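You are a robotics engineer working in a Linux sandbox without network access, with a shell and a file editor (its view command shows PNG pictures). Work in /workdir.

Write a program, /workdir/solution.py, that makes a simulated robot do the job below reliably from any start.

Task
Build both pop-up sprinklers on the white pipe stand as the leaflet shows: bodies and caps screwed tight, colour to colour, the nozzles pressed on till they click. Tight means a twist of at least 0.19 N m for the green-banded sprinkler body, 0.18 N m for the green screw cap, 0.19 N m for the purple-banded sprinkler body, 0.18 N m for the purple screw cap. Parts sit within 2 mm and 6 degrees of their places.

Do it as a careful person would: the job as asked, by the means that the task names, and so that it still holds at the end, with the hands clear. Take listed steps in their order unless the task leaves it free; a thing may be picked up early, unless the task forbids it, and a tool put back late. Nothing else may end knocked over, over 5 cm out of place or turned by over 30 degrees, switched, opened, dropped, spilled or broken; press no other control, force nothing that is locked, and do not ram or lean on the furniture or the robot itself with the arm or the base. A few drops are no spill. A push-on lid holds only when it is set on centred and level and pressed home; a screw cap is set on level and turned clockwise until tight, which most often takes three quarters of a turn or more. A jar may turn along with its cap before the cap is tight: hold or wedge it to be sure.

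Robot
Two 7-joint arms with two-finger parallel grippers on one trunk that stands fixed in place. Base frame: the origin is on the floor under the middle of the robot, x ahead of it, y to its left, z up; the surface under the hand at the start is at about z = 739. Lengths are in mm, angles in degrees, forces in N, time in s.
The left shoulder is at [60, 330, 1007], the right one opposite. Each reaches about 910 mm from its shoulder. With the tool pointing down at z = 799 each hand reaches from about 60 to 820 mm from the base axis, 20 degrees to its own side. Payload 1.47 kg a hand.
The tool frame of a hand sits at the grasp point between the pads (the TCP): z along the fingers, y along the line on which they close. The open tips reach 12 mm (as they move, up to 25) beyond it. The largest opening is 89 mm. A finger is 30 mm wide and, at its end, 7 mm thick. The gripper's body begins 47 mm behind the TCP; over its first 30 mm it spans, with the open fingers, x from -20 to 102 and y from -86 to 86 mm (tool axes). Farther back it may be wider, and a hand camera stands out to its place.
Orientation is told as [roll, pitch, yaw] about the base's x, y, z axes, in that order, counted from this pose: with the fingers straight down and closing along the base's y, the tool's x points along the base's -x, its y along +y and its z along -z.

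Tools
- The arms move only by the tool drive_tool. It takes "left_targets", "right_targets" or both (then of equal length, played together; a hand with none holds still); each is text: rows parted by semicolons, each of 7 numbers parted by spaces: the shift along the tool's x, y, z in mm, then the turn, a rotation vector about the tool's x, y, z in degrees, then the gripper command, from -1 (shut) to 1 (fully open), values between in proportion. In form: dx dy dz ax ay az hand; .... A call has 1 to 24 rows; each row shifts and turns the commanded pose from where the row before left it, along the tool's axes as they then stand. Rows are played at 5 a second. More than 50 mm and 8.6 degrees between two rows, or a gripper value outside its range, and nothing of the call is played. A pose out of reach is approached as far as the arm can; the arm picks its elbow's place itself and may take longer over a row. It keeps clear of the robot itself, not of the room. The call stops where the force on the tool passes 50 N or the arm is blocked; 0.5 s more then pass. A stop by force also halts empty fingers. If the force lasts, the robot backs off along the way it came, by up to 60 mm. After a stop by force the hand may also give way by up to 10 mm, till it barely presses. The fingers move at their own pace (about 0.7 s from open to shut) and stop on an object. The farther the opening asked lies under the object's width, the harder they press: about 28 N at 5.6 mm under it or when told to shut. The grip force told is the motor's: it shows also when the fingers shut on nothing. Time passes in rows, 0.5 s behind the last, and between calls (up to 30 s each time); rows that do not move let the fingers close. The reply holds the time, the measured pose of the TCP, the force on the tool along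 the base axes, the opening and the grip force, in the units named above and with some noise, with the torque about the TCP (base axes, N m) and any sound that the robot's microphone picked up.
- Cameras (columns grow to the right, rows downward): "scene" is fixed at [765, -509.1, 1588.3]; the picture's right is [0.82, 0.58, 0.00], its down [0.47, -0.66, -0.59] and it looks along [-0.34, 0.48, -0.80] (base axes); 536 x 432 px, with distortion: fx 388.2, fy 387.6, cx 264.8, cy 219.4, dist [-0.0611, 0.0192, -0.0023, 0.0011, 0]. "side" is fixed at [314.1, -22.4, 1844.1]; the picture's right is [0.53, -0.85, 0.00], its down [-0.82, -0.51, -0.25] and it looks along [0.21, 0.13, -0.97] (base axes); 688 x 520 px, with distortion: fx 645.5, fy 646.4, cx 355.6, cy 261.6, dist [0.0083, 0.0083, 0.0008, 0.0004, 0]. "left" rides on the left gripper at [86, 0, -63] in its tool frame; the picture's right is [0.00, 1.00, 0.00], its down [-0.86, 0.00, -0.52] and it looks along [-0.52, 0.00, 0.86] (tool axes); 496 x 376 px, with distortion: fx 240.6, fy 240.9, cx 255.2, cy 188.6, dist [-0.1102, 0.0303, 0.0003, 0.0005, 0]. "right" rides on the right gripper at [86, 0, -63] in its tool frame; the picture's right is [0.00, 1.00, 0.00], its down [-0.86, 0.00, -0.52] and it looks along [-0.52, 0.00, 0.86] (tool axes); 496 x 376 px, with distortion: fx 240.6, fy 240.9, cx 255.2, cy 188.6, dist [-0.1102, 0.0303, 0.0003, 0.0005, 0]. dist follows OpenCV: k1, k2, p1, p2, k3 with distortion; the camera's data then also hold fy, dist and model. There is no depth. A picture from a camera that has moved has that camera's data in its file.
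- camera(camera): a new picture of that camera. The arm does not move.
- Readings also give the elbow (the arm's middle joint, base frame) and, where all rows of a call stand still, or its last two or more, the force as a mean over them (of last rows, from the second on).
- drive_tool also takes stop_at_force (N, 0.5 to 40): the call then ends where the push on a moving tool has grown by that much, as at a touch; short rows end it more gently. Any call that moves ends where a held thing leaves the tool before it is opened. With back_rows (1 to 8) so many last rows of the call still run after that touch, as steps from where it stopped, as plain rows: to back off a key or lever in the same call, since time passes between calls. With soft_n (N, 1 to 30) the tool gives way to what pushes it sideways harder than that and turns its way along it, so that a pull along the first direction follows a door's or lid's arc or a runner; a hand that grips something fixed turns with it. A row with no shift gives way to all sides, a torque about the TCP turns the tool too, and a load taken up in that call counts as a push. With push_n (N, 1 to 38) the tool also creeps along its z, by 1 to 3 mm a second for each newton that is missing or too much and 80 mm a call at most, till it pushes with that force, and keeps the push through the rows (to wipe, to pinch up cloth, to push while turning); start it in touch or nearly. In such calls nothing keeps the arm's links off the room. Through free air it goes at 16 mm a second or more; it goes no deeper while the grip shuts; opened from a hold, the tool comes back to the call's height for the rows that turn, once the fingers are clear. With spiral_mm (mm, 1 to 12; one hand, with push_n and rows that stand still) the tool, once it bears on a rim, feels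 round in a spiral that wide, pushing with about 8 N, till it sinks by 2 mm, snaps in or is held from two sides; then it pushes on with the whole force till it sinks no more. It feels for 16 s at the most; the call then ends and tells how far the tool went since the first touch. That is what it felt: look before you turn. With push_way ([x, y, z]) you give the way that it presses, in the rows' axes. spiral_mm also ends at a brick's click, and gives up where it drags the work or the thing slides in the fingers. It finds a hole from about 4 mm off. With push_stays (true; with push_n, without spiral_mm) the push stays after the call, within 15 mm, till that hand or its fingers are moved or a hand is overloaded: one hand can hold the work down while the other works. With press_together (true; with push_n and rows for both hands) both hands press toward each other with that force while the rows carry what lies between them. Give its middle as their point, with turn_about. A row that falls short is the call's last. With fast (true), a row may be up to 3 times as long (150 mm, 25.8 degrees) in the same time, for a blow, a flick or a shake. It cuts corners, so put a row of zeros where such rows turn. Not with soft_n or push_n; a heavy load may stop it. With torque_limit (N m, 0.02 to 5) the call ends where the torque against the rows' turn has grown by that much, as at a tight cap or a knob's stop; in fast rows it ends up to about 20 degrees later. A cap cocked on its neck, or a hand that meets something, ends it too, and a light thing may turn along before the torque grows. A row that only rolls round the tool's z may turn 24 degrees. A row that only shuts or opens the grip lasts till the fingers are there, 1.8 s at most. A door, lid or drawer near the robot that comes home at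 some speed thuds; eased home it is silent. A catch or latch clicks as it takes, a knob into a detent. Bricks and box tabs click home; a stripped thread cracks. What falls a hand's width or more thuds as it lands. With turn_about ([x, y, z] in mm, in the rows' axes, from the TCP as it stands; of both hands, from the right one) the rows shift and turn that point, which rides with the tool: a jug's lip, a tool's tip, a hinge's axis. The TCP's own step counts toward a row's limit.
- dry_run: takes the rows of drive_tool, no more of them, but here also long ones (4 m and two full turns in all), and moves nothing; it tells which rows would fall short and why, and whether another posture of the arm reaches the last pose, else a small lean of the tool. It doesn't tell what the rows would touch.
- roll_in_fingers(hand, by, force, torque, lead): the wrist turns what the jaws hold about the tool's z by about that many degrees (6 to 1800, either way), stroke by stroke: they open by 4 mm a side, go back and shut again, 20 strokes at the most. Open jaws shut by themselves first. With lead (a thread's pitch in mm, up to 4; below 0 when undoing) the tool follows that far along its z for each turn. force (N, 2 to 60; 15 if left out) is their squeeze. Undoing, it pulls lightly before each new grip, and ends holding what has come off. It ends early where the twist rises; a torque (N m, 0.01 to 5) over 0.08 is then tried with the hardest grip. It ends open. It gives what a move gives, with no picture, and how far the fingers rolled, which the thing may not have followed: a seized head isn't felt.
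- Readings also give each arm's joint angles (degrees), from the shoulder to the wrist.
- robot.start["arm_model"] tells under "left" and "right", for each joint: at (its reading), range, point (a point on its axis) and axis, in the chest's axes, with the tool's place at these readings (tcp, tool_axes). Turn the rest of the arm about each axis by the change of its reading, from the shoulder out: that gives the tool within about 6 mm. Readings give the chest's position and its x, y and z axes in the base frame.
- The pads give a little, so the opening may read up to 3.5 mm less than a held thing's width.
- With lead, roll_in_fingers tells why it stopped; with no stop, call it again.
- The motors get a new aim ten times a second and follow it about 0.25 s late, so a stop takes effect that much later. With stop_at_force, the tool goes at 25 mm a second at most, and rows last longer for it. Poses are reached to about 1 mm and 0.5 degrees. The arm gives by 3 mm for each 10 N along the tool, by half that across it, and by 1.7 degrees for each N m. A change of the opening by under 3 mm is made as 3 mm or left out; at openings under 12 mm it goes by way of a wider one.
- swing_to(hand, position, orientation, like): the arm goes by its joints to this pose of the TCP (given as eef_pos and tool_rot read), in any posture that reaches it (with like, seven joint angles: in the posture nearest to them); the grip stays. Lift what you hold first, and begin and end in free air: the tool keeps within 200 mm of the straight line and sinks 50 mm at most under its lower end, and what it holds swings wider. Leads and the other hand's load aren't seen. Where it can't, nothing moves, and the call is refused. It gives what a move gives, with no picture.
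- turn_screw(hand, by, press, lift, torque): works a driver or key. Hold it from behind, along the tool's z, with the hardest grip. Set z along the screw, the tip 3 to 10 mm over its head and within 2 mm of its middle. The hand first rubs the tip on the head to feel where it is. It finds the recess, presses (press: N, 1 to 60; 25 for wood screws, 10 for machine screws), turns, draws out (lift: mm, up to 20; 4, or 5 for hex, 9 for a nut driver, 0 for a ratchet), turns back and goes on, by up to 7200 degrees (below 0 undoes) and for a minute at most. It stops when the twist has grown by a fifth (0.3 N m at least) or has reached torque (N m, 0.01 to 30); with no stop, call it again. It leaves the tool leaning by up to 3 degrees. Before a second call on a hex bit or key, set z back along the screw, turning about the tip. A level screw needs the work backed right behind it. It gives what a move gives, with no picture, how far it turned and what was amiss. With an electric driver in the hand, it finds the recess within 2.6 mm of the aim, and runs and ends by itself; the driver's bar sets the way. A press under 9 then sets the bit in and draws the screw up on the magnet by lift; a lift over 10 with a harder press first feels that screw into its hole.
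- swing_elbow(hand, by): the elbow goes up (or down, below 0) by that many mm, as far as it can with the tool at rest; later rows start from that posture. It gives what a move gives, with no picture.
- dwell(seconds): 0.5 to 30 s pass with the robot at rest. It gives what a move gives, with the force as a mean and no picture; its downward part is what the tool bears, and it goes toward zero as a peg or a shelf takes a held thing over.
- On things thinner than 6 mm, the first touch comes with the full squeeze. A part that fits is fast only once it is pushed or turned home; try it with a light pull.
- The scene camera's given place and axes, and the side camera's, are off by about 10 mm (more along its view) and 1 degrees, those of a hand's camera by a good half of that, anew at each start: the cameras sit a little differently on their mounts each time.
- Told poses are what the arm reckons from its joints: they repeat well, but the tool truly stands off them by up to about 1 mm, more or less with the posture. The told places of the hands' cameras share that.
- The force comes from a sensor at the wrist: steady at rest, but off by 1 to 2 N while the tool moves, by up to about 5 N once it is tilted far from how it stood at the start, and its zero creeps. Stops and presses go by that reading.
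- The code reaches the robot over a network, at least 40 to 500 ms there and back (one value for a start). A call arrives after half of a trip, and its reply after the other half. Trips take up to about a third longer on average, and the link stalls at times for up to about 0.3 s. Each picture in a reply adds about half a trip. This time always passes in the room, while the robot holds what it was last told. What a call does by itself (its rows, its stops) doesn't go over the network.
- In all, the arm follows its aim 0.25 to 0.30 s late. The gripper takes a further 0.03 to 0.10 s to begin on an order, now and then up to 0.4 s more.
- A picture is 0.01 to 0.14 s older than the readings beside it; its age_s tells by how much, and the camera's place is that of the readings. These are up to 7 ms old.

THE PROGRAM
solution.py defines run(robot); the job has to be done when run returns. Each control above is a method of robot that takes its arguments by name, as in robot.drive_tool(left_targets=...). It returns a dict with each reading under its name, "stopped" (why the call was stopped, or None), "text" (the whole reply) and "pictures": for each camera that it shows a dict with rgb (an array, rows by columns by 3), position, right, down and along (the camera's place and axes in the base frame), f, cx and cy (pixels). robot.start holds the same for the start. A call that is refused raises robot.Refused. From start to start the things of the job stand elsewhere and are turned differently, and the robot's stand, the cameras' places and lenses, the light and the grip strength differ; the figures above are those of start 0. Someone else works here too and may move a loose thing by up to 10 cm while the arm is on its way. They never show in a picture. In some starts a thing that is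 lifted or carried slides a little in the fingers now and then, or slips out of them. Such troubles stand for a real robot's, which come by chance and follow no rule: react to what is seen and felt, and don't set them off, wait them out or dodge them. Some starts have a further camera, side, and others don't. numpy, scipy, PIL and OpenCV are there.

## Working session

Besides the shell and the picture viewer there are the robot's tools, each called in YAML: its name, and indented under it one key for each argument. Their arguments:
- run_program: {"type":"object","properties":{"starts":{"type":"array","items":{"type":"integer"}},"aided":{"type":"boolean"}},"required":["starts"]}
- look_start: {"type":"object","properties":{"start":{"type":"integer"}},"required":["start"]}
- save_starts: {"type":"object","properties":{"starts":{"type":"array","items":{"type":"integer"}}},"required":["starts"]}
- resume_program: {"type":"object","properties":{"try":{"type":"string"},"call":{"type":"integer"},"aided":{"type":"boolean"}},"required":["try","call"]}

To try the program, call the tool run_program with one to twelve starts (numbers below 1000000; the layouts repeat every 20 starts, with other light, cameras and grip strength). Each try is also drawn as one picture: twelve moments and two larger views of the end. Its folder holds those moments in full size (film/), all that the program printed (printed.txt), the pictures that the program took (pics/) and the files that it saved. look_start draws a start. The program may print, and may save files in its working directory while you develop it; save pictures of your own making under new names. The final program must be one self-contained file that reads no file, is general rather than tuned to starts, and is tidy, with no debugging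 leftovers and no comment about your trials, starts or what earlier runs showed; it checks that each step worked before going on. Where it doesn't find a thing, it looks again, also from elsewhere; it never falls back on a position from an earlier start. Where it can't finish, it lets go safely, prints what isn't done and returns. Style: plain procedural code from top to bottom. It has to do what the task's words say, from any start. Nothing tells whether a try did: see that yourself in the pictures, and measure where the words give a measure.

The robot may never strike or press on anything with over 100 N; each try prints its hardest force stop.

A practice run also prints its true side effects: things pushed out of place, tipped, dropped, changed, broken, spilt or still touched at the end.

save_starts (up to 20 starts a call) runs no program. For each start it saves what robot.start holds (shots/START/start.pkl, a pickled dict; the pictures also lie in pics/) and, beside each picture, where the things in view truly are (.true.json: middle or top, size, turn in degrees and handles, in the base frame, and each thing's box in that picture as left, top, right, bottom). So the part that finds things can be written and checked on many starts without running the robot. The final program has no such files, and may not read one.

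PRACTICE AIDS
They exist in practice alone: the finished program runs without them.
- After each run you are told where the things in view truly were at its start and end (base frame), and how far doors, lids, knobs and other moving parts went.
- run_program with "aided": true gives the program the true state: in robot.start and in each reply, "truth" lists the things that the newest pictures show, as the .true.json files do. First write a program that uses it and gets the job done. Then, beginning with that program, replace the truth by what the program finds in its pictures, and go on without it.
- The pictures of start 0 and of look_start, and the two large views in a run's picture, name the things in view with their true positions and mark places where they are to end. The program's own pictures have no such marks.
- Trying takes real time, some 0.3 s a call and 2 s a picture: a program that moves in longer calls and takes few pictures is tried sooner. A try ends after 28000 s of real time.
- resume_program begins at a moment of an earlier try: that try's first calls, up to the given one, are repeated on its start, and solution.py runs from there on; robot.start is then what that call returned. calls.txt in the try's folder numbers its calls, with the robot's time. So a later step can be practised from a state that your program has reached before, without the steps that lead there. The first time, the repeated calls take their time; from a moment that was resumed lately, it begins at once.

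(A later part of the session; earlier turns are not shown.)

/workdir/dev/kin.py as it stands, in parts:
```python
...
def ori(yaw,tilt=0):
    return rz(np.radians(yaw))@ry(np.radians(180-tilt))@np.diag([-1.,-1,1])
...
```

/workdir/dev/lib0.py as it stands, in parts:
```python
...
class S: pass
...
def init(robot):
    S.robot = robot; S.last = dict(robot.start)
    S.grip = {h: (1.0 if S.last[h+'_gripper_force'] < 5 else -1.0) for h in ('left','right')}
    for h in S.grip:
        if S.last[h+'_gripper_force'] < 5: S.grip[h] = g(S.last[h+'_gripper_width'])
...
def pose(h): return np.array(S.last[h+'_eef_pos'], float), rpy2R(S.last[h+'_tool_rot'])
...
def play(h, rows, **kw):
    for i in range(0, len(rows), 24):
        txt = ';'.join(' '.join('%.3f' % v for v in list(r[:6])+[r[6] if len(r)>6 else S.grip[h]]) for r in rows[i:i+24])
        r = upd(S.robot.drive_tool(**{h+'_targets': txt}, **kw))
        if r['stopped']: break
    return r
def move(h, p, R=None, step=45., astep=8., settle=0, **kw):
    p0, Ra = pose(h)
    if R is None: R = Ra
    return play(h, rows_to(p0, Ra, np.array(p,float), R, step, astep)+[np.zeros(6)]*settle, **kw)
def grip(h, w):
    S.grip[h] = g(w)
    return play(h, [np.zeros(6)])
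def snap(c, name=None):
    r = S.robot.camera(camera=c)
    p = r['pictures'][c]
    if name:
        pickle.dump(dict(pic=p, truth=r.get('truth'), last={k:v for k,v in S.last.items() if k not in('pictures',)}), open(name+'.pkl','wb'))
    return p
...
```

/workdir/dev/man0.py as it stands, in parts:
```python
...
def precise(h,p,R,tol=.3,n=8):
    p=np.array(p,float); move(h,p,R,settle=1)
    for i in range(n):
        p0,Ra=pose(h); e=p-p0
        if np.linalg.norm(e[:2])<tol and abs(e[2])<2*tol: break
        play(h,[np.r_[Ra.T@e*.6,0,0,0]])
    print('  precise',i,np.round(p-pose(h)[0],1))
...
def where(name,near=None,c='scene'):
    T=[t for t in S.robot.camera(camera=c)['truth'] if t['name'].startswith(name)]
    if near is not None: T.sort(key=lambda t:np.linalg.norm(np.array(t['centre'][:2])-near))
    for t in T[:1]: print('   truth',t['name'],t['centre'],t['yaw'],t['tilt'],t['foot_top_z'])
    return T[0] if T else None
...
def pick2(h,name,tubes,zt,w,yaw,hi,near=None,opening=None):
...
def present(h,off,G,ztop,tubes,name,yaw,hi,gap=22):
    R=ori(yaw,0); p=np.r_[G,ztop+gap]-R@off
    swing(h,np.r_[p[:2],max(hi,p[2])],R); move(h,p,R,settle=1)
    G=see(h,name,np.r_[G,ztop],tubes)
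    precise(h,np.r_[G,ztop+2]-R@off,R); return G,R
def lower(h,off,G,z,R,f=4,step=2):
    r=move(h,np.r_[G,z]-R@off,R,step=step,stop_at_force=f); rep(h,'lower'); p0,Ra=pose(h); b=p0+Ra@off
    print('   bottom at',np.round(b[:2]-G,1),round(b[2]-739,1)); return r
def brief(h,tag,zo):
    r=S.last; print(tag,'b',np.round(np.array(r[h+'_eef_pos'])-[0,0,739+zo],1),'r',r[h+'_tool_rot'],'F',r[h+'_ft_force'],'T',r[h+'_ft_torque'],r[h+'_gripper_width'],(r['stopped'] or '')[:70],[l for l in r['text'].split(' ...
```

```bash
cd /workdir; cat > dev/e9.py <<'EOF'
def run(robot):
    init(robot); h='left'; Z=739
    G=np.array([492.5,145.3]); R=ori(-23,0); top=896; ST=[(8.3,0,-15,-7),(7,4.8,-7,0)]
    brief(h,'start',34.4)
    play(h,[np.r_[0,0,-8,0,0,0]]); brief(h,'eased',34.4)
    grip(h,45); move(h,pose(h)[0]+[0,0,45]); where('wiper',G,c=h); snap(h,'seal_in'); move(h,pose(h)[0]+[0,0,30])
    off=pick2(h,'green screw',[(22.75,0,.5,15.8),(21.06,12.53,17.9,18)],3,46,0,960)
    G2,R=present(h,off,G,top,ST+[(18,0,-30,-28),(12,8.9,-28,-22)],'stemtop3',127,960,30)
    lower(h,off,G2,Z+110,R); zo=off[2]
    tight=False
    for k in range(6):
        play(h,[np.r_[0,0,3,0,0,0]]); brief(h,'press',zo)
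        for i in range(7):
            r=play(h,[np.r_[0,0,.07,0,0,14]]*3,torque_limit=0.12); brief(h,'turn',zo)
            if r['stopped']: tight=True; break
        if tight: break
        play(h,[np.r_[0,0,-3,0,0,0]]); grip(h,56); brief(h,'open',zo); play(h,[np.r_[0,0,0,0,0,-21]]*14); precise(h,np.r_[G2,pose(h)[0][2]],R,.6); grip(h,0); brief(h,'shut',zo)
    for i in range(20):
        play(h,[np.r_[0,0,0,0,0,1]]*2); brief(h,'slow',zo)
        if S.last[h+'_ft_torque'][2]>.3: break
    where('green screw',c=h); where('white',c=h); where('green-b',c=h)
    grip(h,56); brief(h,'open',zo); move(h,pose(h)[0]+[0,0,55]); snap(h,'cap_on'); where('green screw',c=h); move(h,pose(h)[0]+[0,0,30])
    off=pick2(h,'nozzle filter',[(6.7,3.15,20.5,22)],14,13.3,0,960,[518,261],40); zo=off[2]
    ST2=ST+[(22.75,0,-39.5,-24.2),(21.06,12.53,-22.1,-22)]
    G2,R=present(h,off,G,top,ST2,'stemtop4',-23,960,30)
    lower(h,off,G2,top-12,R); grip(h,30); brief(h,'open',zo); move(h,pose(h)[0]+[0,0,15]); snap(h,'fil_in'); where('nozzle filter',G,c=h); move(h,pose(h)[0]+[0,0,30])
    off=pick2(h,'yellow',[(10.45,0,0,15.6),(9.5,2.25,16.9,17)],4,21,-90,960,None,40); zo=off[2]
    G2,R=present(h,off,G,top,ST2,'stemtop5',-23,960,30)
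    lower(h,off,G2,top-14,R)
    for i in range(24):
        play(h,[np.r_[0,0,1,0,0,0]]); brief(h,'press',zo)
        if S.last[h+'_ft_force'][2]>36: break
    where('yellow',c=h);
    for i in range(16):
        play(h,[np.r_[0,0,-2,0,0,0]]); brief(h,'pull',zo)
        if S.last[h+'_ft_force'][2]<-2: break
    grip(h,40); move(h,pose(h)[0]+[0,0,25]); snap(h,'noz_on'); where('yellow',c=h); where('short riser stem',c=h)
EOF
cat dev/lib0.py dev/kin.py dev/vis0.py dev/man0.py dev/e9.py > solution.py
```

```text
(no output)
```

resume_program:
  try: "011_start0"
  call: 239
  aided: true

```text
start 0: the program ran to its end; ended at 447 s after 190 calls; force stops 0; side effects: none; picture: runs/013_start0/film.png
truly, at the start (base frame, mm): white pipe stand middle [520.0, 86.0, 765.0], turned -78.0 degrees; short riser stem middle [349.0, 259.0, 788.0], turned 155.0 degrees; short riser spring middle [328.0, 456.0, 769.0], turned -28.0 degrees; wiper seal middle [710.0, 201.0, 746.0], turned 146.0 degrees; nozzle filter middle [518.0, 261.0, 750.0], turned -48.0 degrees; tall riser stem middle [687.0, -39.0, 806.0], turned 101.0 degrees; tall riser spring middle [423.0, -285.0, 798.0], turned -108.0 degrees; wiper seal middle [770.0, -220.0, 746.0], turned 34.0 degrees; nozzle filter middle [553.0, -313.0, 750.0], turned 98.0 degrees; green-banded sprinkler body middle [583.0, 440.0, 758.0], turned 14.0 degrees; green screw cap middle [363.0, 69.0, 748.0], turned 111.0 degrees; yellow spray nozzle middle [720.0, 87.0, 747.0], turned 92.0 degrees; purple-banded sprinkler body middle [590.0, -125.0, 758.0], turned -12.0 degrees; purple screw cap middle [595.0, -238.0, 748.0], turned 77.0 degrees; red spray nozzle middle [375.0, -52.0, 747.0], turned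 107.0 degrees; wooden parts holder middle [379.0, 420.0, 758.0], turned -84.0 degrees
truly, at the end (base frame, mm): white pipe stand middle [519.0, 94.0, 765.0], turned -77.0 degrees; short riser stem middle [491.0, 149.0, 847.0], turned 159.0 degrees; wiper seal middle [491.0, 149.0, 868.0], turned 69.0 degrees; tall riser stem middle [687.0, -39.0, 806.0], turned 101.0 degrees; tall riser spring middle [423.0, -285.0, 798.0], turned -108.0 degrees; wiper seal middle [770.0, -220.0, 746.0], turned 34.0 degrees; nozzle filter middle [553.0, -313.0, 750.0], turned 98.0 degrees; green-banded sprinkler body middle [491.0, 149.0, 824.0], turned 147.0 degrees; green screw cap middle [491.0, 149.0, 865.0], turned -129.0 degrees; yellow spray nozzle middle [492.0, 148.0, 898.0], turned 158.0 degrees; purple-banded sprinkler body middle [590.0, -125.0, 758.0], turned -12.0 degrees; purple screw cap middle [595.0, -238.0, 748.0], turned 77.0 degrees; red spray nozzle middle [375.0, -52.0, 747.0], turned 107.0 degrees; wooden parts holder middle [379.0, 420.0, 758.0], turned -84.0 degrees; leaflet middle [869.0, 204.0, 872.0], turned -82.0 degrees; wooden parts holder middle [433.0, -256.0, 758.0], turned -108.0 degrees
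[-3.8, 1.2, 12.3] T [0.05, 0.16, 0.01] 20.7  
press b [493.4 147.1 154.6] r [-0.1, 0.3, 156.9] F [-3.9, 1.0, 12.7] T [0.09, 0.13, 0.0] 20.7  
press b [493.4 147.1 154.4] r [-0.1, 0.3, 156.9] F [-4.4, 1.2, 13.8] T [0.08, 0.16, 0.0] 20.7  
press b [493.3 147.3 153.9] r [-0.1, 0.4, 156.9] F [-5.2, 1.6, 16.0] T [0.08, 0.19, 0.0] 20.7  
press b [493.4 147.3 153.5] r [-0.1, 0.4, 156.9] F [-5.7, 1.8, 17.2] T [0.1, 0.21, 0.01] 20.7  
press b [493.7 147.1 150.4] r [-0.1, 0.4, 156.9] F [-3.4, 0.7, 13.3] T [0.07, 0.11, 0.0] 20.7  ['heard: snap']
press b [493.8 147.1 150.4] r [-0.1, 0.4, 156.9] F [-5.1, 1.4, 16.0] T [0.07, 0.13, 0.01] 20.7  
press b [493.8 147.1 150.4] r [-0.1, 0.4, 156.9] F [-5.3, 1.3, 16.2] T [0.08, 0.11, 0.0] 20.7  
press b [493.9 147.1 150.2] r [-0.1, 0.4, 156.9] F [-5.9, 2.0, 17.7] T [0.04, 0.13, 0.0] 20.7  
press b [494.  147.1 150.1] r [-0.1, 0.4, 156.9] F [-6.4, 1.9, 19.5] T [0.11, 0.19, 0.01] 20.7  
press b [494.1 146.9 150.1] r [-0.1, 0.5, 157.0] F [-6.2, 3.1, 20.8] T [0.13, 0.15, 0.01] 20.7  
press b [494.2 146.8 149.8] r [-0.2, 0.6, 157.0] F [-6.8, 3.4, 22.2] T [0.14, 0.16, 0.02] 20.7  
press b [494.3 146.7 149.8] r [-0.2, 0.6, 157.0] F [-8.0, 4.0, 24.6] T [0.13, 0.17, 0.02] 20.7  
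press b [494.3 146.8 149.7] r [-0.1, 0.8, 157.0] F [-7.5, 2.9, 25.5] T [0.14, 0.16, 0.03] 20.7  
press b [494.4 146.7 149.3] r [-0.1, 0.9, 157.0] F [-8.3, 3.5, 26.2] T [0.08, 0.11, 0.03] 20.7  
press b [495.5 146.5 146.7] r [-0.1, 0.9, 157.1] F [-4.5, 2.0, 22.9] T [0.06, 0.2, 0.08] 20.7  
   truth yellow spray nozzle [495.0, 147.0, 898.0] 158.0 1 [889.0, 906.0]
pull b [495.6 146.5 146.4] r [-0.1, 0.8, 157.1] F [-5.1, 2.1, 20.9] T [0.04, 0.08, 0.06] 20.7  
pull b [495.6 146.5 146.4] r [-0.1, 0.8, 157.1] F [-3.4, 1.1, 17.2] T [0.06, 0.06, 0.06] 20.7  
pull b [495.6 146.5 146.4] r [-0.1, 0.7, 157.1] F [-1.7, 0.4, 13.8] T [0.03, 0.01, 0.06] 20.7  
pull b [495.6 146.5 146.4] r [-0.1, 0.7, 157.0] F [-0.1, -0.5, 9.8] T [0.02, -0.04, 0.05] 20.7  
pull b [495.5 146.6 146.4] r [-0.1, 0.7, 157.0] F [1.4, -1.2, 6.5] T [-0.01, -0.11, 0.05] 20.7  
pull b [495.4 146.6 146.4] r [-0.1, 0.7, 157.0] F [3.3, -1.8, 2.9] T [-0.06, -0.14, 0.03] 20.7  
pull b [494.4 147.1 146.5] r [-0.1, 0.5, 157.0] F [2.4, -1.5, 0.4] T [-0.05, -0.17, 0.04] 20.7  
pull b [492.6 147.6 146.9] r [-0.2, 0.2, 157.1] F [0.5, -0.5, -3.1] T [0.03, -0.08, 0.06] 20.7  
   truth yellow spray nozzle [492.0, 148.0, 898.0] 158.0 2 [889.0, 907.0]
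   truth short riser stem [491.0, 149.0, 847.0] 159.0 1 [797.0, 896.0]
```

```bash
cd /workdir; head -n -22 runs/013_start0/printed.txt | cut -c1-230
```

```text
start b [492.9 145.1 121.3] r [0.0, 0.5, 156.6] F [-3.8, 1.4, 19.6] T [0.14, 0.12, 0.0] 24.0  
eased b [492.4 145.3 121.3] r [0.0, 0.3, 156.6] F [2.7, -1.7, 5.2] T [0.09, 0.0, 0.0] 24.0  
   truth wiper seal [493.0, 145.0, 868.0] 62.0 0 [861.0, 875.0]
   truth green screw cap [363.0, 69.0, 748.0] 111.0 0 [739.0, 757.0]
   truth green screw cap [363.0, 69.0, 748.0] 111.0 0 [739.0, 757.0]
   see green_screw [363.  69.] [362.59  68.22] [0.2  0.89]
  precise 4 [-0.1  0.   0.2]
gripped t 274.4 p [362.8, 68.1, 765.0] r [0.0, 0.4, -179.8] F [0.3, -0.3, 0.3] T [0.04, 0.05, 0.0] w 45.2 27.6  
   off [-0.39 -0.12 26.  ]
posture differs [ 34.   1. -11. 118.   0.  62. 150.] [23.4, 0.3, -0.4, 117.8, 0.0, 61.6, 149.9]
   see stemtop3 [492.5 145.3] [492.96 144.84] [0.49 0.56]
  precise 7 [ 0.  -1.1 -0.1]
lower t 293.6 p [493.3, 145.7, 891.1] r [0.0, 0.0, -53.1] F [0.4, -0.2, 0.6] T [0.02, 0.06, 0.02] w 44.4 26.0 stopped in row 19 (left hand): the force on the tool changed by as much as was asked; the commanded pose now l 
   bottom at [0.5 0.5] 126.1
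press b [493.3 145.6 126. ] r [0.0, 0.0, -53.1] F [-2.0, 0.9, 6.0] T [0.0, 0.15, 0.03] 44.4  
turn b [493.6 145.7 125.6] r [-0.1, 0.0, -94.9] F [-0.4, 1.2, 5.5] T [0.1, 0.12, 0.03] 44.4  
turn b [493.7 145.6 125.5] r [0.0, 0.0, -137.3] F [1.0, -0.1, 4.7] T [0.08, 0.11, 0.03] 44.4  
turn b [493.7 145.4 125.2] r [-0.1, 0.1, -178.9] F [1.0, -0.3, 4.6] T [0.1, 0.1, 0.03] 44.4  
turn b [493.6 145.5 124.7] r [-0.1, 0.1, 138.8] F [-0.8, -0.1, 5.1] T [0.01, 0.12, 0.03] 44.4  
turn b [493.4 145.4 124.4] r [-0.1, 0.1, 97.0] F [-0.6, -0.8, 5.0] T [0.12, 0.14, 0.03] 44.4  
turn b [493.4 145.2 124.2] r [0.0, -0.1, 54.9] F [-1.3, -0.9, 5.2] T [-0.05, 0.04, 0.02] 44.4  
turn b [493.2 145.4 123.9] r [-0.1, -0.1, 12.7] F [-1.1, -0.3, 4.8] T [-0.14, 0.01, 0.02] 44.4  
open b [492.5 146.2 123.8] r [-0.1, 0.0, 12.7] F [0.3, -0.1, 0.4] T [0.02, 0.04, -0.01] 55.9  
  precise 1 [-0.5  0.1  0.1]
shut b [493.5 144.9 124. ] r [-0.1, 0.0, -53.1] F [1.2, 0.5, 0.1] T [0.02, 0.02, 0.01] 45.2  
press b [493.6 144.9 123.9] r [-0.1, 0.0, -53.1] F [0.5, 2.2, 5.1] T [0.01, 0.21, 0.01] 45.2  
turn b [493.1 144.7 123.6] r [-0.5, 0.1, -95.1] F [-1.6, 1.0, 5.4] T [0.11, 0.16, 0.03] 45.2  
turn b [492.2 144.8 122.9] r [-0.5, -0.1, -137.0] F [-1.6, 0.9, 5.8] T [0.3, 0.2, 0.03] 45.2  
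turn b [492.  145.3 122.6] r [-0.5, -0.2, -179.1] F [-3.6, 2.8, 6.6] T [0.4, 0.0, 0.03] 45.2  
turn b [492.3 146.  122.4] r [-0.5, -0.4, 138.9] F [-2.0, 3.9, 5.7] T [0.27, -0.14, 0.03] 45.2  
turn b [492.8 146.4 122. ] r [-0.5, -0.2, 97.1] F [-2.2, 3.7, 5.4] T [0.14, -0.21, 0.02] 45.2  
turn b [493.4 146.2 121.5] r [-0.3, -0.2, 55.0] F [0.1, 3.6, 3.1] T [-0.04, -0.26, 0.03] 45.2  
turn b [493.5 145.6 121.1] r [-0.2, 0.0, 13.1] F [0.2, 2.4, 3.4] T [-0.2, -0.06, 0.02] 45.2  
open b [492.5 144.5 122.3] r [0.0, 0.1, 13.0] F [0.0, -0.1, 0.2] T [0.02, 0.0, 0.0] 56.4  
  precise 0 [-0.4 -0.2  0. ]
shut b [492.8 144.  122. ] r [-0.1, 0.1, -53.2] F [-1.8, -2.0, 0.7] T [0.06, 0.05, 0.0] 45.6  
press b [492.7 144.  121.9] r [0.0, 0.1, -53.2] F [-4.1, -2.0, 5.5] T [0.05, 0.06, 0.02] 45.6  
turn b [491.8 144.  121.7] r [-0.1, 0.0, -95.3] F [-6.4, -1.2, 6.5] T [-0.05, 0.28, 0.03] 45.6  
turn b [491.9 144.6 121.6] r [-0.2, -0.1, -137.0] F [-5.3, -1.0, 5.6] T [0.03, 0.17, 0.04] 45.6  
turn b [492.8 146.3 120.7] r [0.1, 0.2, -179.1] F [-4.2, 1.3, 5.7] T [0.02, 0.05, 0.02] 45.6  
turn b [492.7 146.8 120.2] r [0.1, 0.0, 139.1] F [-3.5, 3.3, 4.3] T [-0.03, 0.1, 0.02] 45.6  
turn b [493.7 147.2 119.9] r [0.2, -0.1, 97.1] F [-0.4, 2.6, 3.3] T [0.04, 0.15, 0.03] 45.6  
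turn b [494.6 147.2 119.6] r [0.3, -0.2, 55.1] F [-0.3, 1.4, 3.5] T [0.13, 0.08, 0.02] 45.6  
turn b [494.9 146.1 119. ] r [0.3, -0.3, 12.9] F [2.3, 0.7, 3.5] T [0.08, 0.11, 0.03] 45.6  
open b [493.2 145.3 119.8] r [-0.1, -0.1, 12.8] F [0.1, -0.1, 0.4] T [0.03, 0.02, 0.0] 55.9  
  precise 1 [-0.5 -0.2  0.1]
shut b [493.2 144.5 119.9] r [0.0, 0.0, -53.2] F [-2.0, -1.8, 0.2] T [0.06, 0.08, 0.0] 46.1  
press b [492.6 144.1 120. ] r [0.1, 0.0, -53.2] F [-4.5, 0.1, 5.3] T [0.1, 0.04, -0.01] 46.1  
turn b [492.4 144.1 119.8] r [0.0, -0.1, -95.0] F [-5.7, -0.6, 6.2] T [-0.03, 0.2, 0.03] 46.1  
turn b [492.6 144.8 119.9] r [-0.1, -0.3, -137.1] F [-6.1, 1.2, 7.2] T [0.02, 0.21, 0.04] 46.1  
turn b [492.8 145.9 119.3] r [0.2, 0.3, -179.0] F [-7.1, 2.7, 8.1] T [-0.11, 0.11, 0.02] 46.1  
turn b [493.2 147.  118.4] r [0.0, 0.0, 139.2] F [-5.6, 3.7, 6.7] T [0.04, 0.0, 0.03] 46.1  
turn b [494.7 146.5 117.9] r [-0.1, -0.1, 106.1] F [0.6, -1.7, -0.1] T [0.02, -0.01, -0.22] 45.6 stopped in row 3 (left hand): the torque grew by the amount asked; the 
slow b [493.9 147.5 118.1] r [-0.2, 0.0, 105.1] F [-0.3, -0.8, 0.0] T [-0.02, -0.03, 0.34] 45.6  
   truth green screw cap [494.0, 148.0, 865.0] -129.0 0 [856.0, 874.0]
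   truth white pipe stand [522.0, 93.0, 765.0] -77.0 0 [739.0, 792.0]
   truth green-banded sprinkler body [494.0, 148.0, 824.0] 146.0 0 [781.0, 866.0]
open b [493.9 147.5 118.1] r [-0.3, 0.0, 104.6] F [-0.1, -0.1, -0.1] T [0.02, -0.01, 0.01] 55.9  
   truth green screw cap [494.0, 148.0, 865.0] -129.0 0 [856.0, 874.0]
   truth nozzle filter [518.0, 261.0, 750.0] -48.0 0 [739.0, 761.0]
posture differs [ 43.  -1. -34. 119.  -1.  62.   9.] [1.1, -0.7, 7.4, 118.8, 0.2, 61.9, 8.6]
   truth nozzle filter [518.0, 261.0, 750.0] -48.0 0 [739.0, 761.0]
   see nozzle_filter [518. 261.] [517.97 260.83] [0.19 0.97]
  precise 7 [-0.2 -0.5 -0.5]
gripped t 375.1 p [518.2, 261.3, 778.4] r [0.2, 0.1, 179.9] F [-0.1, -0.4, 0.0] T [0.07, -0.01, -0.01] w 13.3 27.8  
   off [-0.3   0.34 39.4 ]
posture differs [ 37.   0. -14. 117.   0.  63.  -0.] [8.6, 0.4, 14.5, 116.8, 0.0, 62.9, 0.1]
   see stemtop4 [492.5 145.3] [493.77 147.75] [0.5  0.67]
  precise 7 [-0.2  0.3 -0.3]
lower t 390.5 p [494.3, 148.3, 923.1] r [0.1, 0.0, 157.0] F [-0.3, -0.3, 0.6] T [0.05, 0.0, 0.01] w 13.3 27.9  
   bottom at [0.1 0.3] 144.7
open b [494.3 148.3 144.7] r [0.1, 0.0, 157.0] F [0.1, -0.2, 0.4] T [0.05, 0.02, 0.0] 29.6  
   truth nozzle filter [493.0, 148.0, 887.0] -75.0 0 [876.0, 898.0]
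   truth yellow spray nozzle [720.0, 87.0, 747.0] 92.0 0 [739.0, 756.0]
NO IK left [720.  87. 960.]
   truth yellow spray nozzle [720.0, 87.0, 747.0] 92.0 0 [739.0, 756.0]
   see yellow [720.  87.] [720.46  86.81] [0.41 0.8 ]
  precise 2 [-0.1 -0.1 -0.2]
gripped t 402.3 p [720.6, 86.9, 768.1] r [0.1, 0.2, 90.1] F [-0.3, -0.2, 0.1] T [0.03, -0.03, 0.0] w 20.7 27.9  
   off [-1.00e-02  9.00e-02  2.91e+01]
   see stemtop5 [492.5 145.3] [493.21 147.88] [0.7  0.51]
  precise 7 [0.2 0.8 0.6]
lower t 418.2 p [493.1, 147.1, 924.2] r [-0.1, 0.1, 156.9] F [0.2, 0.0, -0.9] T [0.02, 0.04, 0.0] w 20.7 27.9 stopped in row 4 (left hand): the force on the tool changed by as much as was asked; the commanded pose now li 
   bottom at [-0.1 -0.8] 156.1
press b [493.1 147.1 156.1] r [-0.1, 0.1, 156.9] F [-0.2, 0.0, -0.2] T [0.03, 0.04, 0.0] 20.7  
press b [493.1 147.1 156.1] r [-0.1, 0.1, 156.9] F [-0.6, 0.0, 2.2] T [0.07, 0.05, -0.01] 20.7  
press b [493.1 147.1 156.1] r [-0.1, 0.1, 156.9] F [-1.0, 0.5, 4.4] T [0.06, 0.08, -0.01] 20.7  
press b [493.2 147.1 156. ] r [-0.1, 0.1, 156.9] F [-1.9, 1.0, 6.1] T [0.05, 0.1, 0.0] 20.7  
press b [493.2 147.1 155.8] r [-0.1, 0.1, 156.9] F [-2.6, 1.2, 7.5] T [0.08, 0.13, 0.0] 20.7  
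press b [493.1 147.2 155.8] r [-0.1, 0.1, 156.9] F [-3.5, 1.7, 9.4] T [0.07, 0.14, 0.0] 20.7  
press b [493.1 147.3 155.6] r [-0.1, 0.3, 156.9] F [-3.1, 0.4, 10.5] T [0.1, 0.12, 0.0] 20.7  
press b [493.4 147.  154.6] r [-0.1, 0.2, 156.9] F [-4.4, 1.7, 11.2] T [0.13, 0.18, 0.0] 20.7  
press b [493.4 147.1 154.6] r [-0.1, 0.3, 156.9] F [-3.8, 1.2, 12.3] T [0.05, 0.16, 0.01] 20.7  
press b [493.4 147.1 154.6] r [-0.1, 0.3, 156.9] F [-3.9, 1.0, 12.7] T [0.09, 0.13, 0.0] 20.7  
press b [493.4 147.1 154.4] r [-0.1, 0.3, 156.9] F [-4.4, 1.2, 13.8] T [0.08, 0.16, 0.0] 20.7  
press b [493.3 147.3 153.9] r [-0.1, 0.4, 156.9] F [-5.2, 1.6, 16.0] T [0.08, 0.19, 0.0] 20.7  
press b [493.4 147.3 153.5] r [-0.1, 0.4, 156.9] F [-5.7, 1.8, 17.2] T [0.1, 0.21, 0.01] 20.7  
```

```bash
cd /workdir; grep -h "slow\|turn" runs/008_start0/printed.txt | tail -22 | cut -c1-170; python3 - <<'EOF'
import json,glob,numpy as np,pickle
names=set()
for s in range(20):
    T={}
    for f in glob.glob(f'shots/{s}/pics/*.true.json'):
        d=json.load(open(f)); d=d if isinstance(d,list) else d.get('things',d)
        for t in d: T[(t['name'],tuple(t['centre']))]=t
    T=list(T.values()); names|={(t['name'],tuple(t['size'])) for t in T if 'body' not in t['name']}
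    P=[t for t in T if not any(k in t['name'] for k in('leaflet','stand','holder'))]
    L=[t for t in T if 'leaflet' in t['name']]
    c=np.array([t['centre'][:2] for t in P]); D=np.linalg.norm(c[:,None]-c,axis=2)+np.eye(len(c))*1e3
    out=f'{s} n={len(P)} minpair {D.min():.0f}'
    if L:
        l=L[0]; a=np.radians(l['yaw']); u=np.array([np.cos(a),np.sin(a)]); v=np.array([-u[1],u[0]])
        q=np.abs(np.c_[(c-l['centre'][:2])@u,(c-l['centre'][:2])@v])-np.array(l['size'][:2])/2
        d=np.linalg.norm(np.maximum(q,0),axis=1); i=np.argsort(d)[:2]
        out+=f" leaflet {l['centre']} {l['size']} {l['yaw']} near: "+' '.join(f"{P[k]['name']} {d[k]:.0f};" for k in i)
    print(out)
print(sorted({n for n,s in names}))
EOF
```

```text
turn t 69.5 p [491.6, 140.8, 866.4] r [-0.1, -0.1, -95.6] F [-5.6, -0.8, 5.8] T [0.03, 0.07, 0.04] w 36.7 27.7  
turn t 70.7 p [491.8, 141.2, 866.3] r [-0.1, -0.3, -137.7] F [-6.4, 1.5, 6.2] T [0.0, 0.04, 0.04] w 36.7 27.7  
turn t 71.9 p [491.6, 141.6, 865.7] r [0.1, -0.1, -179.6] F [-5.8, 1.8, 6.2] T [0.06, 0.04, 0.04] w 36.7 27.7  
turn t 73.2 p [491.6, 142.1, 865.4] r [0.1, 0.0, 138.7] F [-5.3, 1.3, 6.0] T [0.04, 0.11, 0.03] w 36.7 27.7  
turn t 74.4 p [492.0, 142.4, 865.2] r [0.1, 0.1, 96.3] F [-4.6, 1.1, 4.6] T [-0.04, 0.06, 0.03] w 36.7 28.2  
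turn t 75.6 p [492.5, 142.3, 865.0] r [0.1, 0.1, 54.5] F [-3.1, 1.8, 3.8] T [0.0, -0.02, 0.03] w 36.7 27.8  
turn t 76.9 p [492.8, 142.1, 864.8] r [0.1, 0.1, 12.6] F [-3.5, 1.4, 6.2] T [0.23, 0.16, 0.03] w 36.7 27.9  
turn t 84.7 p [492.0, 141.4, 862.1] r [0.0, 0.0, -95.8] F [-3.0, 1.2, 5.7] T [0.08, 0.05, 0.04] w 37.2 27.9  
turn t 86.0 p [491.6, 141.6, 861.9] r [0.0, 0.0, -137.7] F [-4.9, 0.9, 6.7] T [0.02, 0.04, 0.03] w 37.2 27.6  
turn t 87.2 p [491.5, 142.0, 861.7] r [0.0, 0.0, -179.4] F [-3.5, 2.3, 5.0] T [0.01, 0.06, 0.03] w 37.2 27.5  
turn t 88.4 p [491.8, 142.1, 861.5] r [0.1, -0.1, 138.6] F [-4.8, 2.9, 7.2] T [-0.02, 0.02, 0.03] w 37.2 27.2  
turn t 89.7 p [492.2, 142.2, 861.3] r [0.1, 0.0, 96.2] F [-3.9, 2.8, 4.8] T [-0.06, -0.01, 0.04] w 37.2 28.3  
turn t 90.9 p [492.3, 142.4, 861.0] r [0.0, 0.1, 54.5] F [-1.9, 3.2, 6.5] T [0.21, 0.23, 0.04] w 37.2 27.9  
turn t 92.2 p [492.5, 142.0, 860.8] r [0.1, 0.1, 12.5] F [-2.0, 2.7, 6.0] T [0.29, 0.22, 0.04] w 37.2 27.7  
turn t 100.1 p [491.8, 141.3, 858.3] r [0.1, -0.1, -95.6] F [-4.4, 1.1, 8.0] T [0.09, 0.06, 0.05] w 37.2 27.9  
turn t 101.4 p [491.8, 141.4, 858.3] r [0.1, -0.1, -137.7] F [-3.2, 0.8, 5.7] T [-0.01, 0.09, 0.04] w 37.2 27.5  
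turn t 102.6 p [491.7, 141.8, 858.1] r [0.1, -0.2, -179.9] F [-4.7, 2.4, 6.9] T [-0.01, 0.06, 0.03] w 37.2 27.9  
turn t 103.8 p [491.8, 142.2, 857.7] r [0.2, -0.1, 138.5] F [-4.6, 2.5, 7.1] T [0.0, 0.01, 0.03] w 37.2 27.2  
turn t 105.1 p [491.9, 141.5, 857.4] r [0.1, 0.1, 111.4] F [-0.5, -1.9, 0.4] T [-0.02, -0.03, -0.25] w 36.7 26.4 stopped in row 3 (left hand): the torque grew by the amou
0 n=14 minpair 86
1 n=14 minpair 47
2 n=14 minpair 54
3 n=14 minpair 64
4 n=14 minpair 65
5 n=14 minpair 59
6 n=14 minpair 39
7 n=14 minpair 67
8 n=14 minpair 47
9 n=14 minpair 34
10 n=14 minpair 58
11 n=14 minpair 52
12 n=14 minpair 48
13 n=14 minpair 61
14 n=14 minpair 63
15 n=14 minpair 68
16 n=14 minpair 50
17 n=14 minpair 51
18 n=14 minpair 93
19 n=14 minpair 69
['green screw cap', 'nozzle filter', 'purple screw cap', 'red spray nozzle', 'short riser spring', 'short riser stem', 'tall riser spring', 'tall riser stem', 'white pipe stand', 'wiper seal', 'wooden parts holder', 'yellow spray nozzle']
```

```bash
mkdir -p /workdir/src; cd /workdir; cat > src/a_head.py <<'EOF'
"""Builds the two pop-up sprinklers on the pipe stand.

Lengths are in mm, angles in degrees, forces in N and torques in N m.  A hand's pose is the
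vector [x, y, z, yaw, lean, tilt]: yaw is where its camera side points, tilt lifts that side,
and lean tips the line on which the fingers close.  A part's pose is its foot and its axis.
"""
from itertools import product
from types import SimpleNamespace

import cv2
import numpy as np
from numpy.linalg import norm
from scipy import ndimage
from scipy.optimize import least_squares
from scipy.spatial.transform import Rotation

HANDS = ('left', 'right')
SIDE = {'left': 1, 'right': -1}
SHOULDER = {hand: np.array([60., 330. * SIDE[hand], 1007.]) for hand in HANDS}
WIDE_OPEN = 88.7
UP = np.array([0., 0., 1.])

world = SimpleNamespace()

EOF
cat > src/c_motion.py <<'EOF'

# ---------------------------------------------------------------- reach and clearance

def wrap(angle):
    return (angle + 180) % 360 - 180


def heading(vector):
    return np.degrees(np.arctan2(vector[1], vector[0]))


def spin(axis, angle):
    """Rotation matrices about the x, y or z axis."""
    return Rotation.from_rotvec(np.multiply.outer(np.radians(angle), np.eye(3)['xyz'.index(axis)])).as_matrix()


def axes(pose):
    return Rotation.from_euler('ZXY', [pose[3], pose[4], -pose[5]], degrees=True).as_matrix() * [1, -1, -1]


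def shifted(pose, shift):
    return pose + np.r_[shift, 0, 0, 0]


def reading(hand, name):
    return np.array(world.readings[f'{hand}_{name}'], float)


def hand_pose(hand):
    told = Rotation.from_euler('xyz', reading(hand, 'tool_rot'), degrees=True).as_matrix()
    angles = Rotation.from_matrix(told * [-1, -1, 1]).as_euler('ZXY', degrees=True)
    return np.r_[reading(hand, 'eef_pos'), angles * [1, 1, -1]]


def to_polar(hand, pose):
    """A pose as the shoulder sees it: distance, bearing, height, yaw from that bearing, lean, tilt."""
    away = pose[:2] - SHOULDER[hand][:2]
    return np.r_[norm(away), heading(away), pose[2], wrap(pose[3] - heading(away)), pose[4:]]


def from_polar(hand, polar):
    place = SHOULDER[hand] + polar[0] * spin('z', polar[1])[:, 0]
    return np.r_[place[:2], polar[2], polar[1] + polar[3], polar[4:]]


def posture(hand, pose):
    """Joint angles with the elbow up and no joint near its limit, or None if there are none."""
    roll = to_polar(hand, pose)[3]
    q7 = np.tile(roll + np.arange(-72, 73, 3.), 2)
    branch = np.repeat([1, -1], len(q7) // 2)
    wrist = (axes(pose) * [-1, -1, 1]) @ spin('z', -q7)
    span = pose[:3] - wrist @ [-76, 0, 246.8] - SHOULDER[hand]
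    bend = ((span ** 2).sum(1) - 297.67 ** 2 - 351.16 ** 2) / (2 * 297.67 * 351.16)
    q4 = 22.91 + np.degrees(np.arccos(np.clip(bend, -1, 1)))
    in_forearm = spin('y', -q4) @ [52.5, 0, 293] + [-77.5, 0, 342.5]
    in_wrist = np.einsum('nij,ni->nj', wrist, span)
    flex = in_forearm[:, 2] / np.hypot(in_wrist[:, 0], in_wrist[:, 2])
    q6 = wrap(heading([in_wrist[:, 2], -in_wrist[:, 0]]) + branch * np.degrees(np.arccos(np.clip(flex, -1, 1))))
    forearm = wrist @ spin('y', -q6)
    q5 = wrap(180 * (in_forearm[:, 0] < 0) - heading(np.einsum('nij,ni->jn', forearm, span)))
    upper = forearm @ spin('z', -q5) @ spin('y', -q4)
    sign = np.where(upper[:, 2, 0] <= 0, 1, -1)
    q2 = sign * np.degrees(np.arccos(np.clip(upper[:, 2, 2], -1, 1)))
    joints = np.c_[heading(sign * upper[:, :2, 2].T), q2, heading(sign * upper[:, 2, :2].T * [[-1], [1]]), q4, q5, q6, q7]
    elbow_drop = abs(upper[:, 2, 1])
    fine = ((abs(flex) < 1) & (elbow_drop < 0.5) & (q4 > 36) & (q4 < 166)
            & (abs(q5) < 110) & (q6 > -60) & (q6 < 165) & (abs(q7) < 163))
    if abs(roll) > 166 or not fine.any():
        return None
    best = joints[fine][np.argmin((elbow_drop + abs(q5) / 300)[fine])]
    best[::2] *= SIDE[hand]
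    return best


def tip_length(opening):
    """How far the finger tips reach beyond the TCP."""
    return np.sqrt(55 ** 2 - (opening / 2 - 8.9) ** 2) - 30.04


def hand_boxes(opening):
    """Low and high corners of boxes around one half of the hand, in its own axes, finger first."""
    pad, tip = opening / 2, tip_length(opening)
    return np.array([[[-15, pad, tip - 12], [16.5, pad + 7.5, tip + 1]],
                     [[-15, pad, tip - 58], [16.5, pad + 15, tip - 10]],
                     [[-20, 0, -80], [20, pad + 42, tip - 57]],
                     [[-40, 0, -175], [40, 66, -74]],
                     [[20, 0, -110], [103, 22, -47]],
                     [[-55, 0, -300], [55, 55, -175]]])


def ground_gaps(pose, opening):
    """Height of each of the hand's boxes over the table."""
    rise = axes(pose)[2]
    rise[1] = -abs(rise[1])
    return pose[2] + (hand_boxes(opening) * rise).min(1).sum(1) - world.table


def clearance(pose, opening, obstacles, load=None):
    """Least distance from the hand, and from the part that it carries, to the obstacle points."""
    local = (obstacles - pose[:3]) @ axes(pose)
    local = local[(abs(local - [0, 0, -90]) < [170, 140, 260]).all(1)]
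    boxes = hand_boxes(opening)
    folded = np.c_[local[:, 0], abs(local[:, 1]), local[:, 2]][:, None]
    beyond = np.maximum(boxes[:, 0] - folded, folded - boxes[:, 1])
    gap = (norm(np.maximum(beyond, 0), axis=2) + np.minimum(beyond.max(2), 0)).min(initial=40)
    if load is not None:
        along = (local - load.foot) @ load.axis
        aside = norm(np.cross(local - load.foot, load.axis), axis=1) - load.kind.radius
        past = np.maximum(-along, along - load.kind.length)
        gap = np.hypot(np.maximum(aside, 0), np.maximum(past, 0)).min(initial=gap)
    return min(gap, ground_gaps(pose, opening)[2:].min())


# ---------------------------------------------------------------- moving

def drive(hand, poses, **options):
    """Plays one row for each step from pose to pose; the first pose is where the hand stands."""
    command = np.clip(2 * world.opening[hand] / WIDE_OPEN - 1, -1, 1)
    rows = []
    for before, after in zip(poses, poses[1:]):
        turn = Rotation.from_matrix(axes(before).T @ axes(after)).as_rotvec(degrees=True)
        row = np.r_[(after - before)[:3] @ axes(before), turn, command]
        rows.append(' '.join(f'{value:.3f}' for value in row))
    for first in range(0, len(rows), 24):
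        reply = world.robot.drive_tool(**{f'{hand}_targets': ';'.join(rows[first:first + 24])}, **options)
        world.readings.update(reply)
        if reply['stopped']:
            break
    return reply


def move(hand, goal, step=30, **options):
    """Goes to a near pose in a straight line."""
    start = hand_pose(hand)
    change = np.r_[goal[:3] - start[:3], wrap(goal[3:] - start[3:])]
    count = int(max(norm(change[:3]) / step, abs(change[3:]).sum() / 8)) + 1
    return drive(hand, np.linspace(start, start + change, count + 1), **options)


def settle(hand, goal, tolerance=0.35):
    """Goes to a near pose and takes out what the arm misses it by."""
    move(hand, goal, 15)
    for _ in range(8):
        here = hand_pose(hand)
        miss = (goal - here)[:3]
        if norm(miss * [1, 1, 0.4]) < tolerance:
            break
        move(hand, shifted(here, 0.6 * miss))
    return norm((goal - hand_pose(hand))[:3]) < 3


def grip(hand, opening):
    world.opening[hand] = opening
    drive(hand, [hand_pose(hand)] * 2)
    return float(reading(hand, 'gripper_width'))


def sweep(hand, start, end):
    """Poses, a row apart, that lead round the shoulder from one polar pose to another."""
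    change = abs(end - start)
    way = norm([change[0], np.radians(change[1]) * max(start[0], end[0]), change[2]])
    turn = abs((end - start)[[1, 3]].sum()) + change[4:].sum()
    return [from_polar(hand, polar) for polar in np.linspace(start, end, int(max(way / 35, turn / 8.3)) + 2)]


def raised(hand, polar, height, level):
    """That polar pose lifted to a height, pointing down if asked, and drawn in as far as the reach needs."""
    polar = np.r_[polar[:2], max(polar[2], height), polar[3], polar[4:] * (not level)]
    for distance in np.linspace(polar[0], 470, 12):
        polar[0] = distance
        if posture(hand, from_polar(hand, polar)) is not None:
            break
    return polar


def route(hand, goal, load):
    """The legs of the lowest way up, across and down that keeps clear of everything known."""
    obstacles, opening = obstacle_points(), float(reading(hand, 'gripper_width'))
    start, end = to_polar(hand, hand_pose(hand)), to_polar(hand, goal)
    options = []
    for height in world.table + np.arange(110 + (load.kind.length if load else 0), 420, 30):
        corners = [start, raised(hand, start, height, False), raised(hand, start, height, True),
                   raised(hand, end, height, True), raised(hand, end, height, False), end]
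        legs = [sweep(hand, *pair) for pair in zip(corners, corners[1:])]
        spare = min(clearance(pose, opening, obstacles, load) - margin
                    for leg, margin in zip(legs[1:4], (20, 30, 20)) for pose in leg)
        options.append((spare, legs))
        if spare >= 0:
            break
    return [leg for leg in max(options, key=lambda option: option[0])[1] if norm(leg[-1] - leg[0]) > 2]


def swing(hand, goal):
    """Goes to a pose in free air by the joints, which also brings the arm into its usual posture."""
    angles = Rotation.from_matrix(axes(goal) * [-1, 1, -1]).as_euler('xyz', degrees=True)
    joints = posture(hand, goal)
    if joints is None:
        return False
    try:
        world.readings.update(world.robot.swing_to(hand=hand, position=goal[:3].tolist(),
                                                   orientation=angles.tolist(), like=joints.tolist()))
    except world.robot.Refused:
        return False
    return arrived(hand, goal)


def arrived(hand, goal):
    miss = hand_pose(hand) - goal
    return norm(miss[:3]) < 8 and norm(wrap(miss[3:])) < 4


def travel(hand, goal, load=None):
    """Takes the hand to any pose, after the other one has gone aside."""
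    other = HANDS[hand == 'left']
    if SIDE[other] * hand_pose(other)[1] < 520 and SIDE[hand] * goal[1] < 520:
        park(other)
    for leg in route(hand, goal, load):
        drive(hand, sweep(hand, to_polar(hand, hand_pose(hand)), to_polar(hand, leg[-1])))
        if not arrived(hand, leg[-1]):
            log('FELL SHORT', hand, leg[-1].round(), hand_pose(hand).round(), reading(hand, 'joint angles'), world.readings['stopped'])  #DEV
            if not swing(hand, leg[-1]):
                return False
    return True


def park(hand):
    travel(hand, np.array([380, 560 * SIDE[hand], world.table + 310, 35 * SIDE[hand], 0, 0]))

EOF
cat > dev/t1.py <<'EOF'
import sys
src=''.join(open(f'/workdir/{f}').read() for f in ('src/a_head.py','src/c_motion.py'))
exec(src)
old={}; exec(open('/workdir/dev/lib0.py').read()+open('/workdir/dev/kin.py').read(),old)
import time
for h,p in (('left',[492,145,900,-23,0,0]),('right',[500,-100,800,100,0,50]),('left',[500,100,830,20,0,-40]),('left',[583,440,770,10,0,50])):
    p=np.array(p,float); t=time.time(); q=posture(h,p); t=time.time()-t
    print(np.allclose(axes(p),old['ori'](p[3],p[5])),None if q is None else q.round(),old['ik'](h,p[:3],axes(p))[0],t)
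world.readings={'left_eef_pos':[1,2,3],'left_tool_rot':old['R2rpy'](axes([0,0,0,40,10,20]))}
print(hand_pose('left'))
for tilt in (-40,-25,0,15,31,50,65):
  for z in (770,900,1080):
    s=''
    for rel in (0,45,90,135,160):
        ok=[r for r in range(100,950,10) if posture('left',from_polar('left',np.array([r,0,z,rel,0,tilt],float))) is not None]
        s+=f'  {rel}: {min(ok)}-{max(ok)} ({(max(ok)-min(ok))//10+1-len(ok)})' if ok else f'  {rel}: none'
    print(tilt,z,s)
EOF
python3 dev/t1.py
```

```text
True [-28.   5.   5. 123.  -0.  52.   0.] [ 12.58027742   4.6258687   10.78583022 123.1510069   -1.09283722
  52.30954445   1.        ] 0.0011758804321289062
True None [ -14.01631205   27.71809197   25.84505255  122.78386935   55.62463551
   48.66449302 -135.        ] 0.00036525726318359375
True [-27.  41.  14.  85. -30.  91. -24.] [ 8.47206876 40.33140982 10.95837728 86.08142244 16.79519115 86.7362626
 33.        ] 0.00033020973205566406
True [ 15.  36.  -2. 143.   3. -49.   1.] [-11.18360466  36.32560107  -2.51310515 143.08609868  -4.49330872
 -49.48671379   2.        ] 0.00034999847412109375
[ 1.  2.  3. 40. 10. 20.]
-40 770   0: 110-540 (0)  45: 120-580 (0)  90: none  135: 370-660 (0)  160: 400-690 (0)
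-40 900   0: 100-530 (0)  45: 100-560 (0)  90: 100-160 (0)  135: 330-570 (2)  160: 320-620 (0)
-40 1080   0: 100-460 (0)  45: 100-480 (0)  90: 100-300 (0)  135: 100-350 (0)  160: 100-510 (2)
-25 770   0: 170-600 (0)  45: 180-620 (0)  90: none  135: 260-540 (0)  160: 320-580 (0)
-25 900   0: 110-590 (0)  45: 100-600 (0)  90: 100-160 (0)  135: none  160: 320-360 (0)
-25 1080   0: 100-510 (0)  45: 100-520 (0)  90: 100-290 (0)  135: 100-390 (0)  160: 100-530 (1)
0 770   0: 270-720 (0)  45: 270-650 (0)  90: none  135: none  160: none
0 900   0: 230-700 (0)  45: 100-610 (0)  90: 100-190 (0)  135: 100-350 (2)  160: 120-440 (4)
0 1080   0: 100-630 (0)  45: 100-560 (0)  90: 100-280 (0)  135: 100-420 (0)  160: 100-510 (2)
15 770   0: 310-780 (0)  45: 240-580 (0)  90: none  135: 200-200 (0)  160: 180-300 (3)
15 900   0: 250-770 (2)  45: 120-450 (1)  90: 100-210 (0)  135: 100-390 (9)  160: 100-460 (8)
15 1080   0: 100-710 (0)  45: 100-580 (2)  90: 100-290 (0)  135: 100-350 (0)  160: 100-480 (6)
31 770   0: 370-830 (0)  45: 270-610 (1)  90: none  135: none  160: none
31 900   0: 370-830 (0)  45: 290-440 (0)  90: 100-160 (0)  135: 100-160 (0)  160: none
31 1080   0: 100-780 (0)  45: 100-600 (2)  90: 100-300 (0)  135: 100-240 (0)  160: 100-220 (0)
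50 770   0: 470-860 (0)  45: 250-690 (0)  90: none  135: 100-110 (0)  160: 100-170 (0)
50 900   0: 430-880 (0)  45: 300-650 (0)  90: 100-160 (0)  135: none  160: none
50 1080   0: 100-850 (0)  45: 100-660 (2)  90: 100-280 (0)  135: 100-130 (0)  160: 100-210 (0)
65 770   0: 630-860 (0)  45: 260-690 (0)  90: 100-120 (0)  135: 100-150 (0)  160: 100-180 (0)
65 900   0: 510-890 (0)  45: 100-710 (17)  90: 100-130 (0)  135: none  160: 100-120 (0)
65 1080   0: 390-890 (0)  45: 100-740 (7)  90: 100-210 (0)  135: 100-130 (0)  160: 100-220 (0)
```

```bash
cd /workdir; sed -i 's/q7 = np.tile(roll + np.arange(-72, 73, 3.), 2)/q7 = np.tile(np.arange(-72, 73, 3.) - roll, 2)/; s/best\[::2\] \*= SIDE\[hand\]/best[::2] *= -SIDE[hand]/' src/c_motion.py; python3 dev/t1.py
```

```text
True [ 23.   5.  -0. 123.  -0.  52.   0.] [ 12.58027742   4.6258687   10.78583022 123.1510069   -1.09283722
  52.30954445   1.        ] 0.0011138916015625
True [   1.   26.   10.  122.   62.   54. -138.] [ -14.01631205   27.71809197   25.84505255  122.78386935   55.62463551
   48.66449302 -135.        ] 0.00042247772216796875
True [16. 40.  1. 86. 22. 88. 30.] [ 8.47206876 40.33140982 10.95837728 86.08142244 16.79519115 86.7362626
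 33.        ] 0.000331878662109375
True [-12.  36.  -1. 143.  -4. -49.   1.] [-11.18360466  36.32560107  -2.51310515 143.08609868  -4.49330872
 -49.48671379   2.        ] 0.0003228187561035156
[ 1.  2.  3. 40. 10. 20.]
-40 770   0: 110-540 (0)  45: 100-580 (0)  90: 180-700 (0)  135: 310-810 (17)  160: 400-840 (0)
-40 900   0: 100-530 (0)  45: 100-570 (0)  90: 100-690 (0)  135: 330-810 (0)  160: 370-850 (0)
-40 1080   0: 100-460 (0)  45: 100-510 (0)  90: 100-640 (0)  135: 100-770 (0)  160: 100-810 (0)
-25 770   0: 170-600 (0)  45: 140-630 (0)  90: 230-710 (0)  135: 320-780 (0)  160: 340-810 (0)
-25 900   0: 110-590 (0)  45: 130-620 (0)  90: 120-700 (0)  135: 300-780 (0)  160: 330-800 (0)
-25 1080   0: 100-510 (0)  45: 100-550 (0)  90: 100-630 (0)  135: 100-720 (0)  160: 100-750 (0)
0 770   0: 270-720 (0)  45: 270-720 (0)  90: 270-720 (0)  135: 270-720 (0)  160: 270-720 (0)
0 900   0: 230-700 (0)  45: 230-700 (0)  90: 230-700 (0)  135: 230-700 (0)  160: 230-700 (0)
0 1080   0: 100-630 (0)  45: 100-630 (0)  90: 100-630 (0)  135: 100-630 (0)  160: 100-630 (0)
15 770   0: 310-780 (0)  45: 300-760 (0)  90: 250-710 (0)  135: 200-670 (0)  160: 180-650 (0)
15 900   0: 250-770 (2)  45: 210-750 (0)  90: 150-700 (0)  135: 170-650 (0)  160: 160-640 (0)
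15 1080   0: 100-710 (0)  45: 100-690 (0)  90: 100-630 (0)  135: 100-580 (0)  160: 100-560 (0)
31 770   0: 370-830 (0)  45: 270-790 (0)  90: 210-700 (0)  135: 110-610 (0)  160: 100-580 (0)
31 900   0: 370-830 (0)  45: 290-790 (0)  90: 100-690 (0)  135: 120-600 (0)  160: 100-570 (0)
31 1080   0: 100-780 (0)  45: 100-740 (0)  90: 100-640 (0)  135: 100-530 (0)  160: 100-500 (0)
50 770   0: 470-860 (0)  45: 250-820 (12)  90: 100-680 (0)  135: 100-550 (0)  160: 100-510 (0)
50 900   0: 430-880 (0)  45: 300-830 (0)  90: 100-680 (0)  135: 100-540 (0)  160: 100-500 (0)
50 1080   0: 100-850 (0)  45: 100-800 (0)  90: 100-640 (0)  135: 100-490 (0)  160: 100-440 (0)
65 770   0: 630-860 (0)  45: 200-830 (10)  90: 100-660 (0)  135: 100-500 (0)  160: 100-460 (0)
65 900   0: 510-890 (0)  45: 100-840 (27)  90: 100-680 (0)  135: 100-510 (0)  160: 100-460 (0)
65 1080   0: 390-890 (0)  45: 100-830 (0)  90: 100-650 (0)  135: 100-470 (0)  160: 100-420 (0)
```

```bash
cd /workdir; cat > dev/d1.py <<'EOF'
import pickle
def log(*a): print(f"[{world.readings['time_s']:.0f}]",*a)
def snap(c,name):
    r=world.robot.camera(camera=c)
    for t in r.get('truth',[]): world.truth[(t['name'],round(t['centre'][0]/20),round(t['centre'][1]/20))]=t
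    pickle.dump(dict(pic=r['pictures'][c],truth=r.get('truth'),last={k:v for k,v in world.readings.items() if k not in('pictures','truth')}),open(name+'.pkl','wb'))
    return r
def obstacle_points():
    P=[]
    for t in world.truth.values():
        sx,sy,sz=t['size']
        g=np.array(list(product(np.linspace(-sx/2,sx/2,int(sx/20)+2),np.linspace(-sy/2,sy/2,int(sy/20)+2),[sz/2])))
        if 'leaflet' in t['name']:
            w=g@spin('z',t['yaw']).T; s=np.sign((spin('z',t['yaw'])@[0,1,0])[0]); g[:,2]=s*g[:,1]/sy*sz
        P.append(g@spin('z',t['yaw']).T+t['centre'])
    return np.vstack(P)
def run(robot):
    world.robot=robot; world.readings=dict(robot.start); world.opening=dict(left=88.7,right=88.7)
    world.truth={(t['name'],round(t['centre'][0]/20),round(t['centre'][1]/20)):t for t in robot.start['truth']}
    world.table=740.
    for h in HANDS: log(h,swing(h,np.array([380,560*SIDE[h],1090,35*SIDE[h],0,0.])))
    for h in HANDS:
        for i,(x,y,yaw) in enumerate([(350,450,0),(640,450,0),(640,150,0),(350,150,0)]):
            ok=swing(h,np.array([x,y*SIDE[h],1075,yaw,0,31.])); log(h,i,ok,reading(h,'joint angles'))
            snap(h,f'sv_{h}{i}')
            if i==0: grip(h,20); snap(h,f'fing_{h}'); grip(h,88.7)
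        st=[t for t in world.truth.values() if 'stand' in t['name']][0]
        u=spin('z',st['yaw'])[:,0]; posts=[st['centre']+u*s for s in(-60,60)]
        p=min(posts,key=lambda p:norm((p-SHOULDER[h])[:2])); b=heading(p-SHOULDER[h]); O=obstacle_points()
        for i,rel in enumerate((-120,0,120)):
            for z in range(120,320,20):
                g=np.r_[p[:2],740+z,b+rel,0,0]
                if clearance(g,88.7,O)>25: break
            log(h,'close',g.round(),travel(h,g),reading(h,'joint angles')); snap(h,f'st_{h}{i}')
        park(h)
    pickle.dump(list(world.truth.values()),open('truth.pkl','wb'))
EOF
cat src/a_head.py src/c_motion.py dev/d1.py > solution.py
```

```text
(no output)
```

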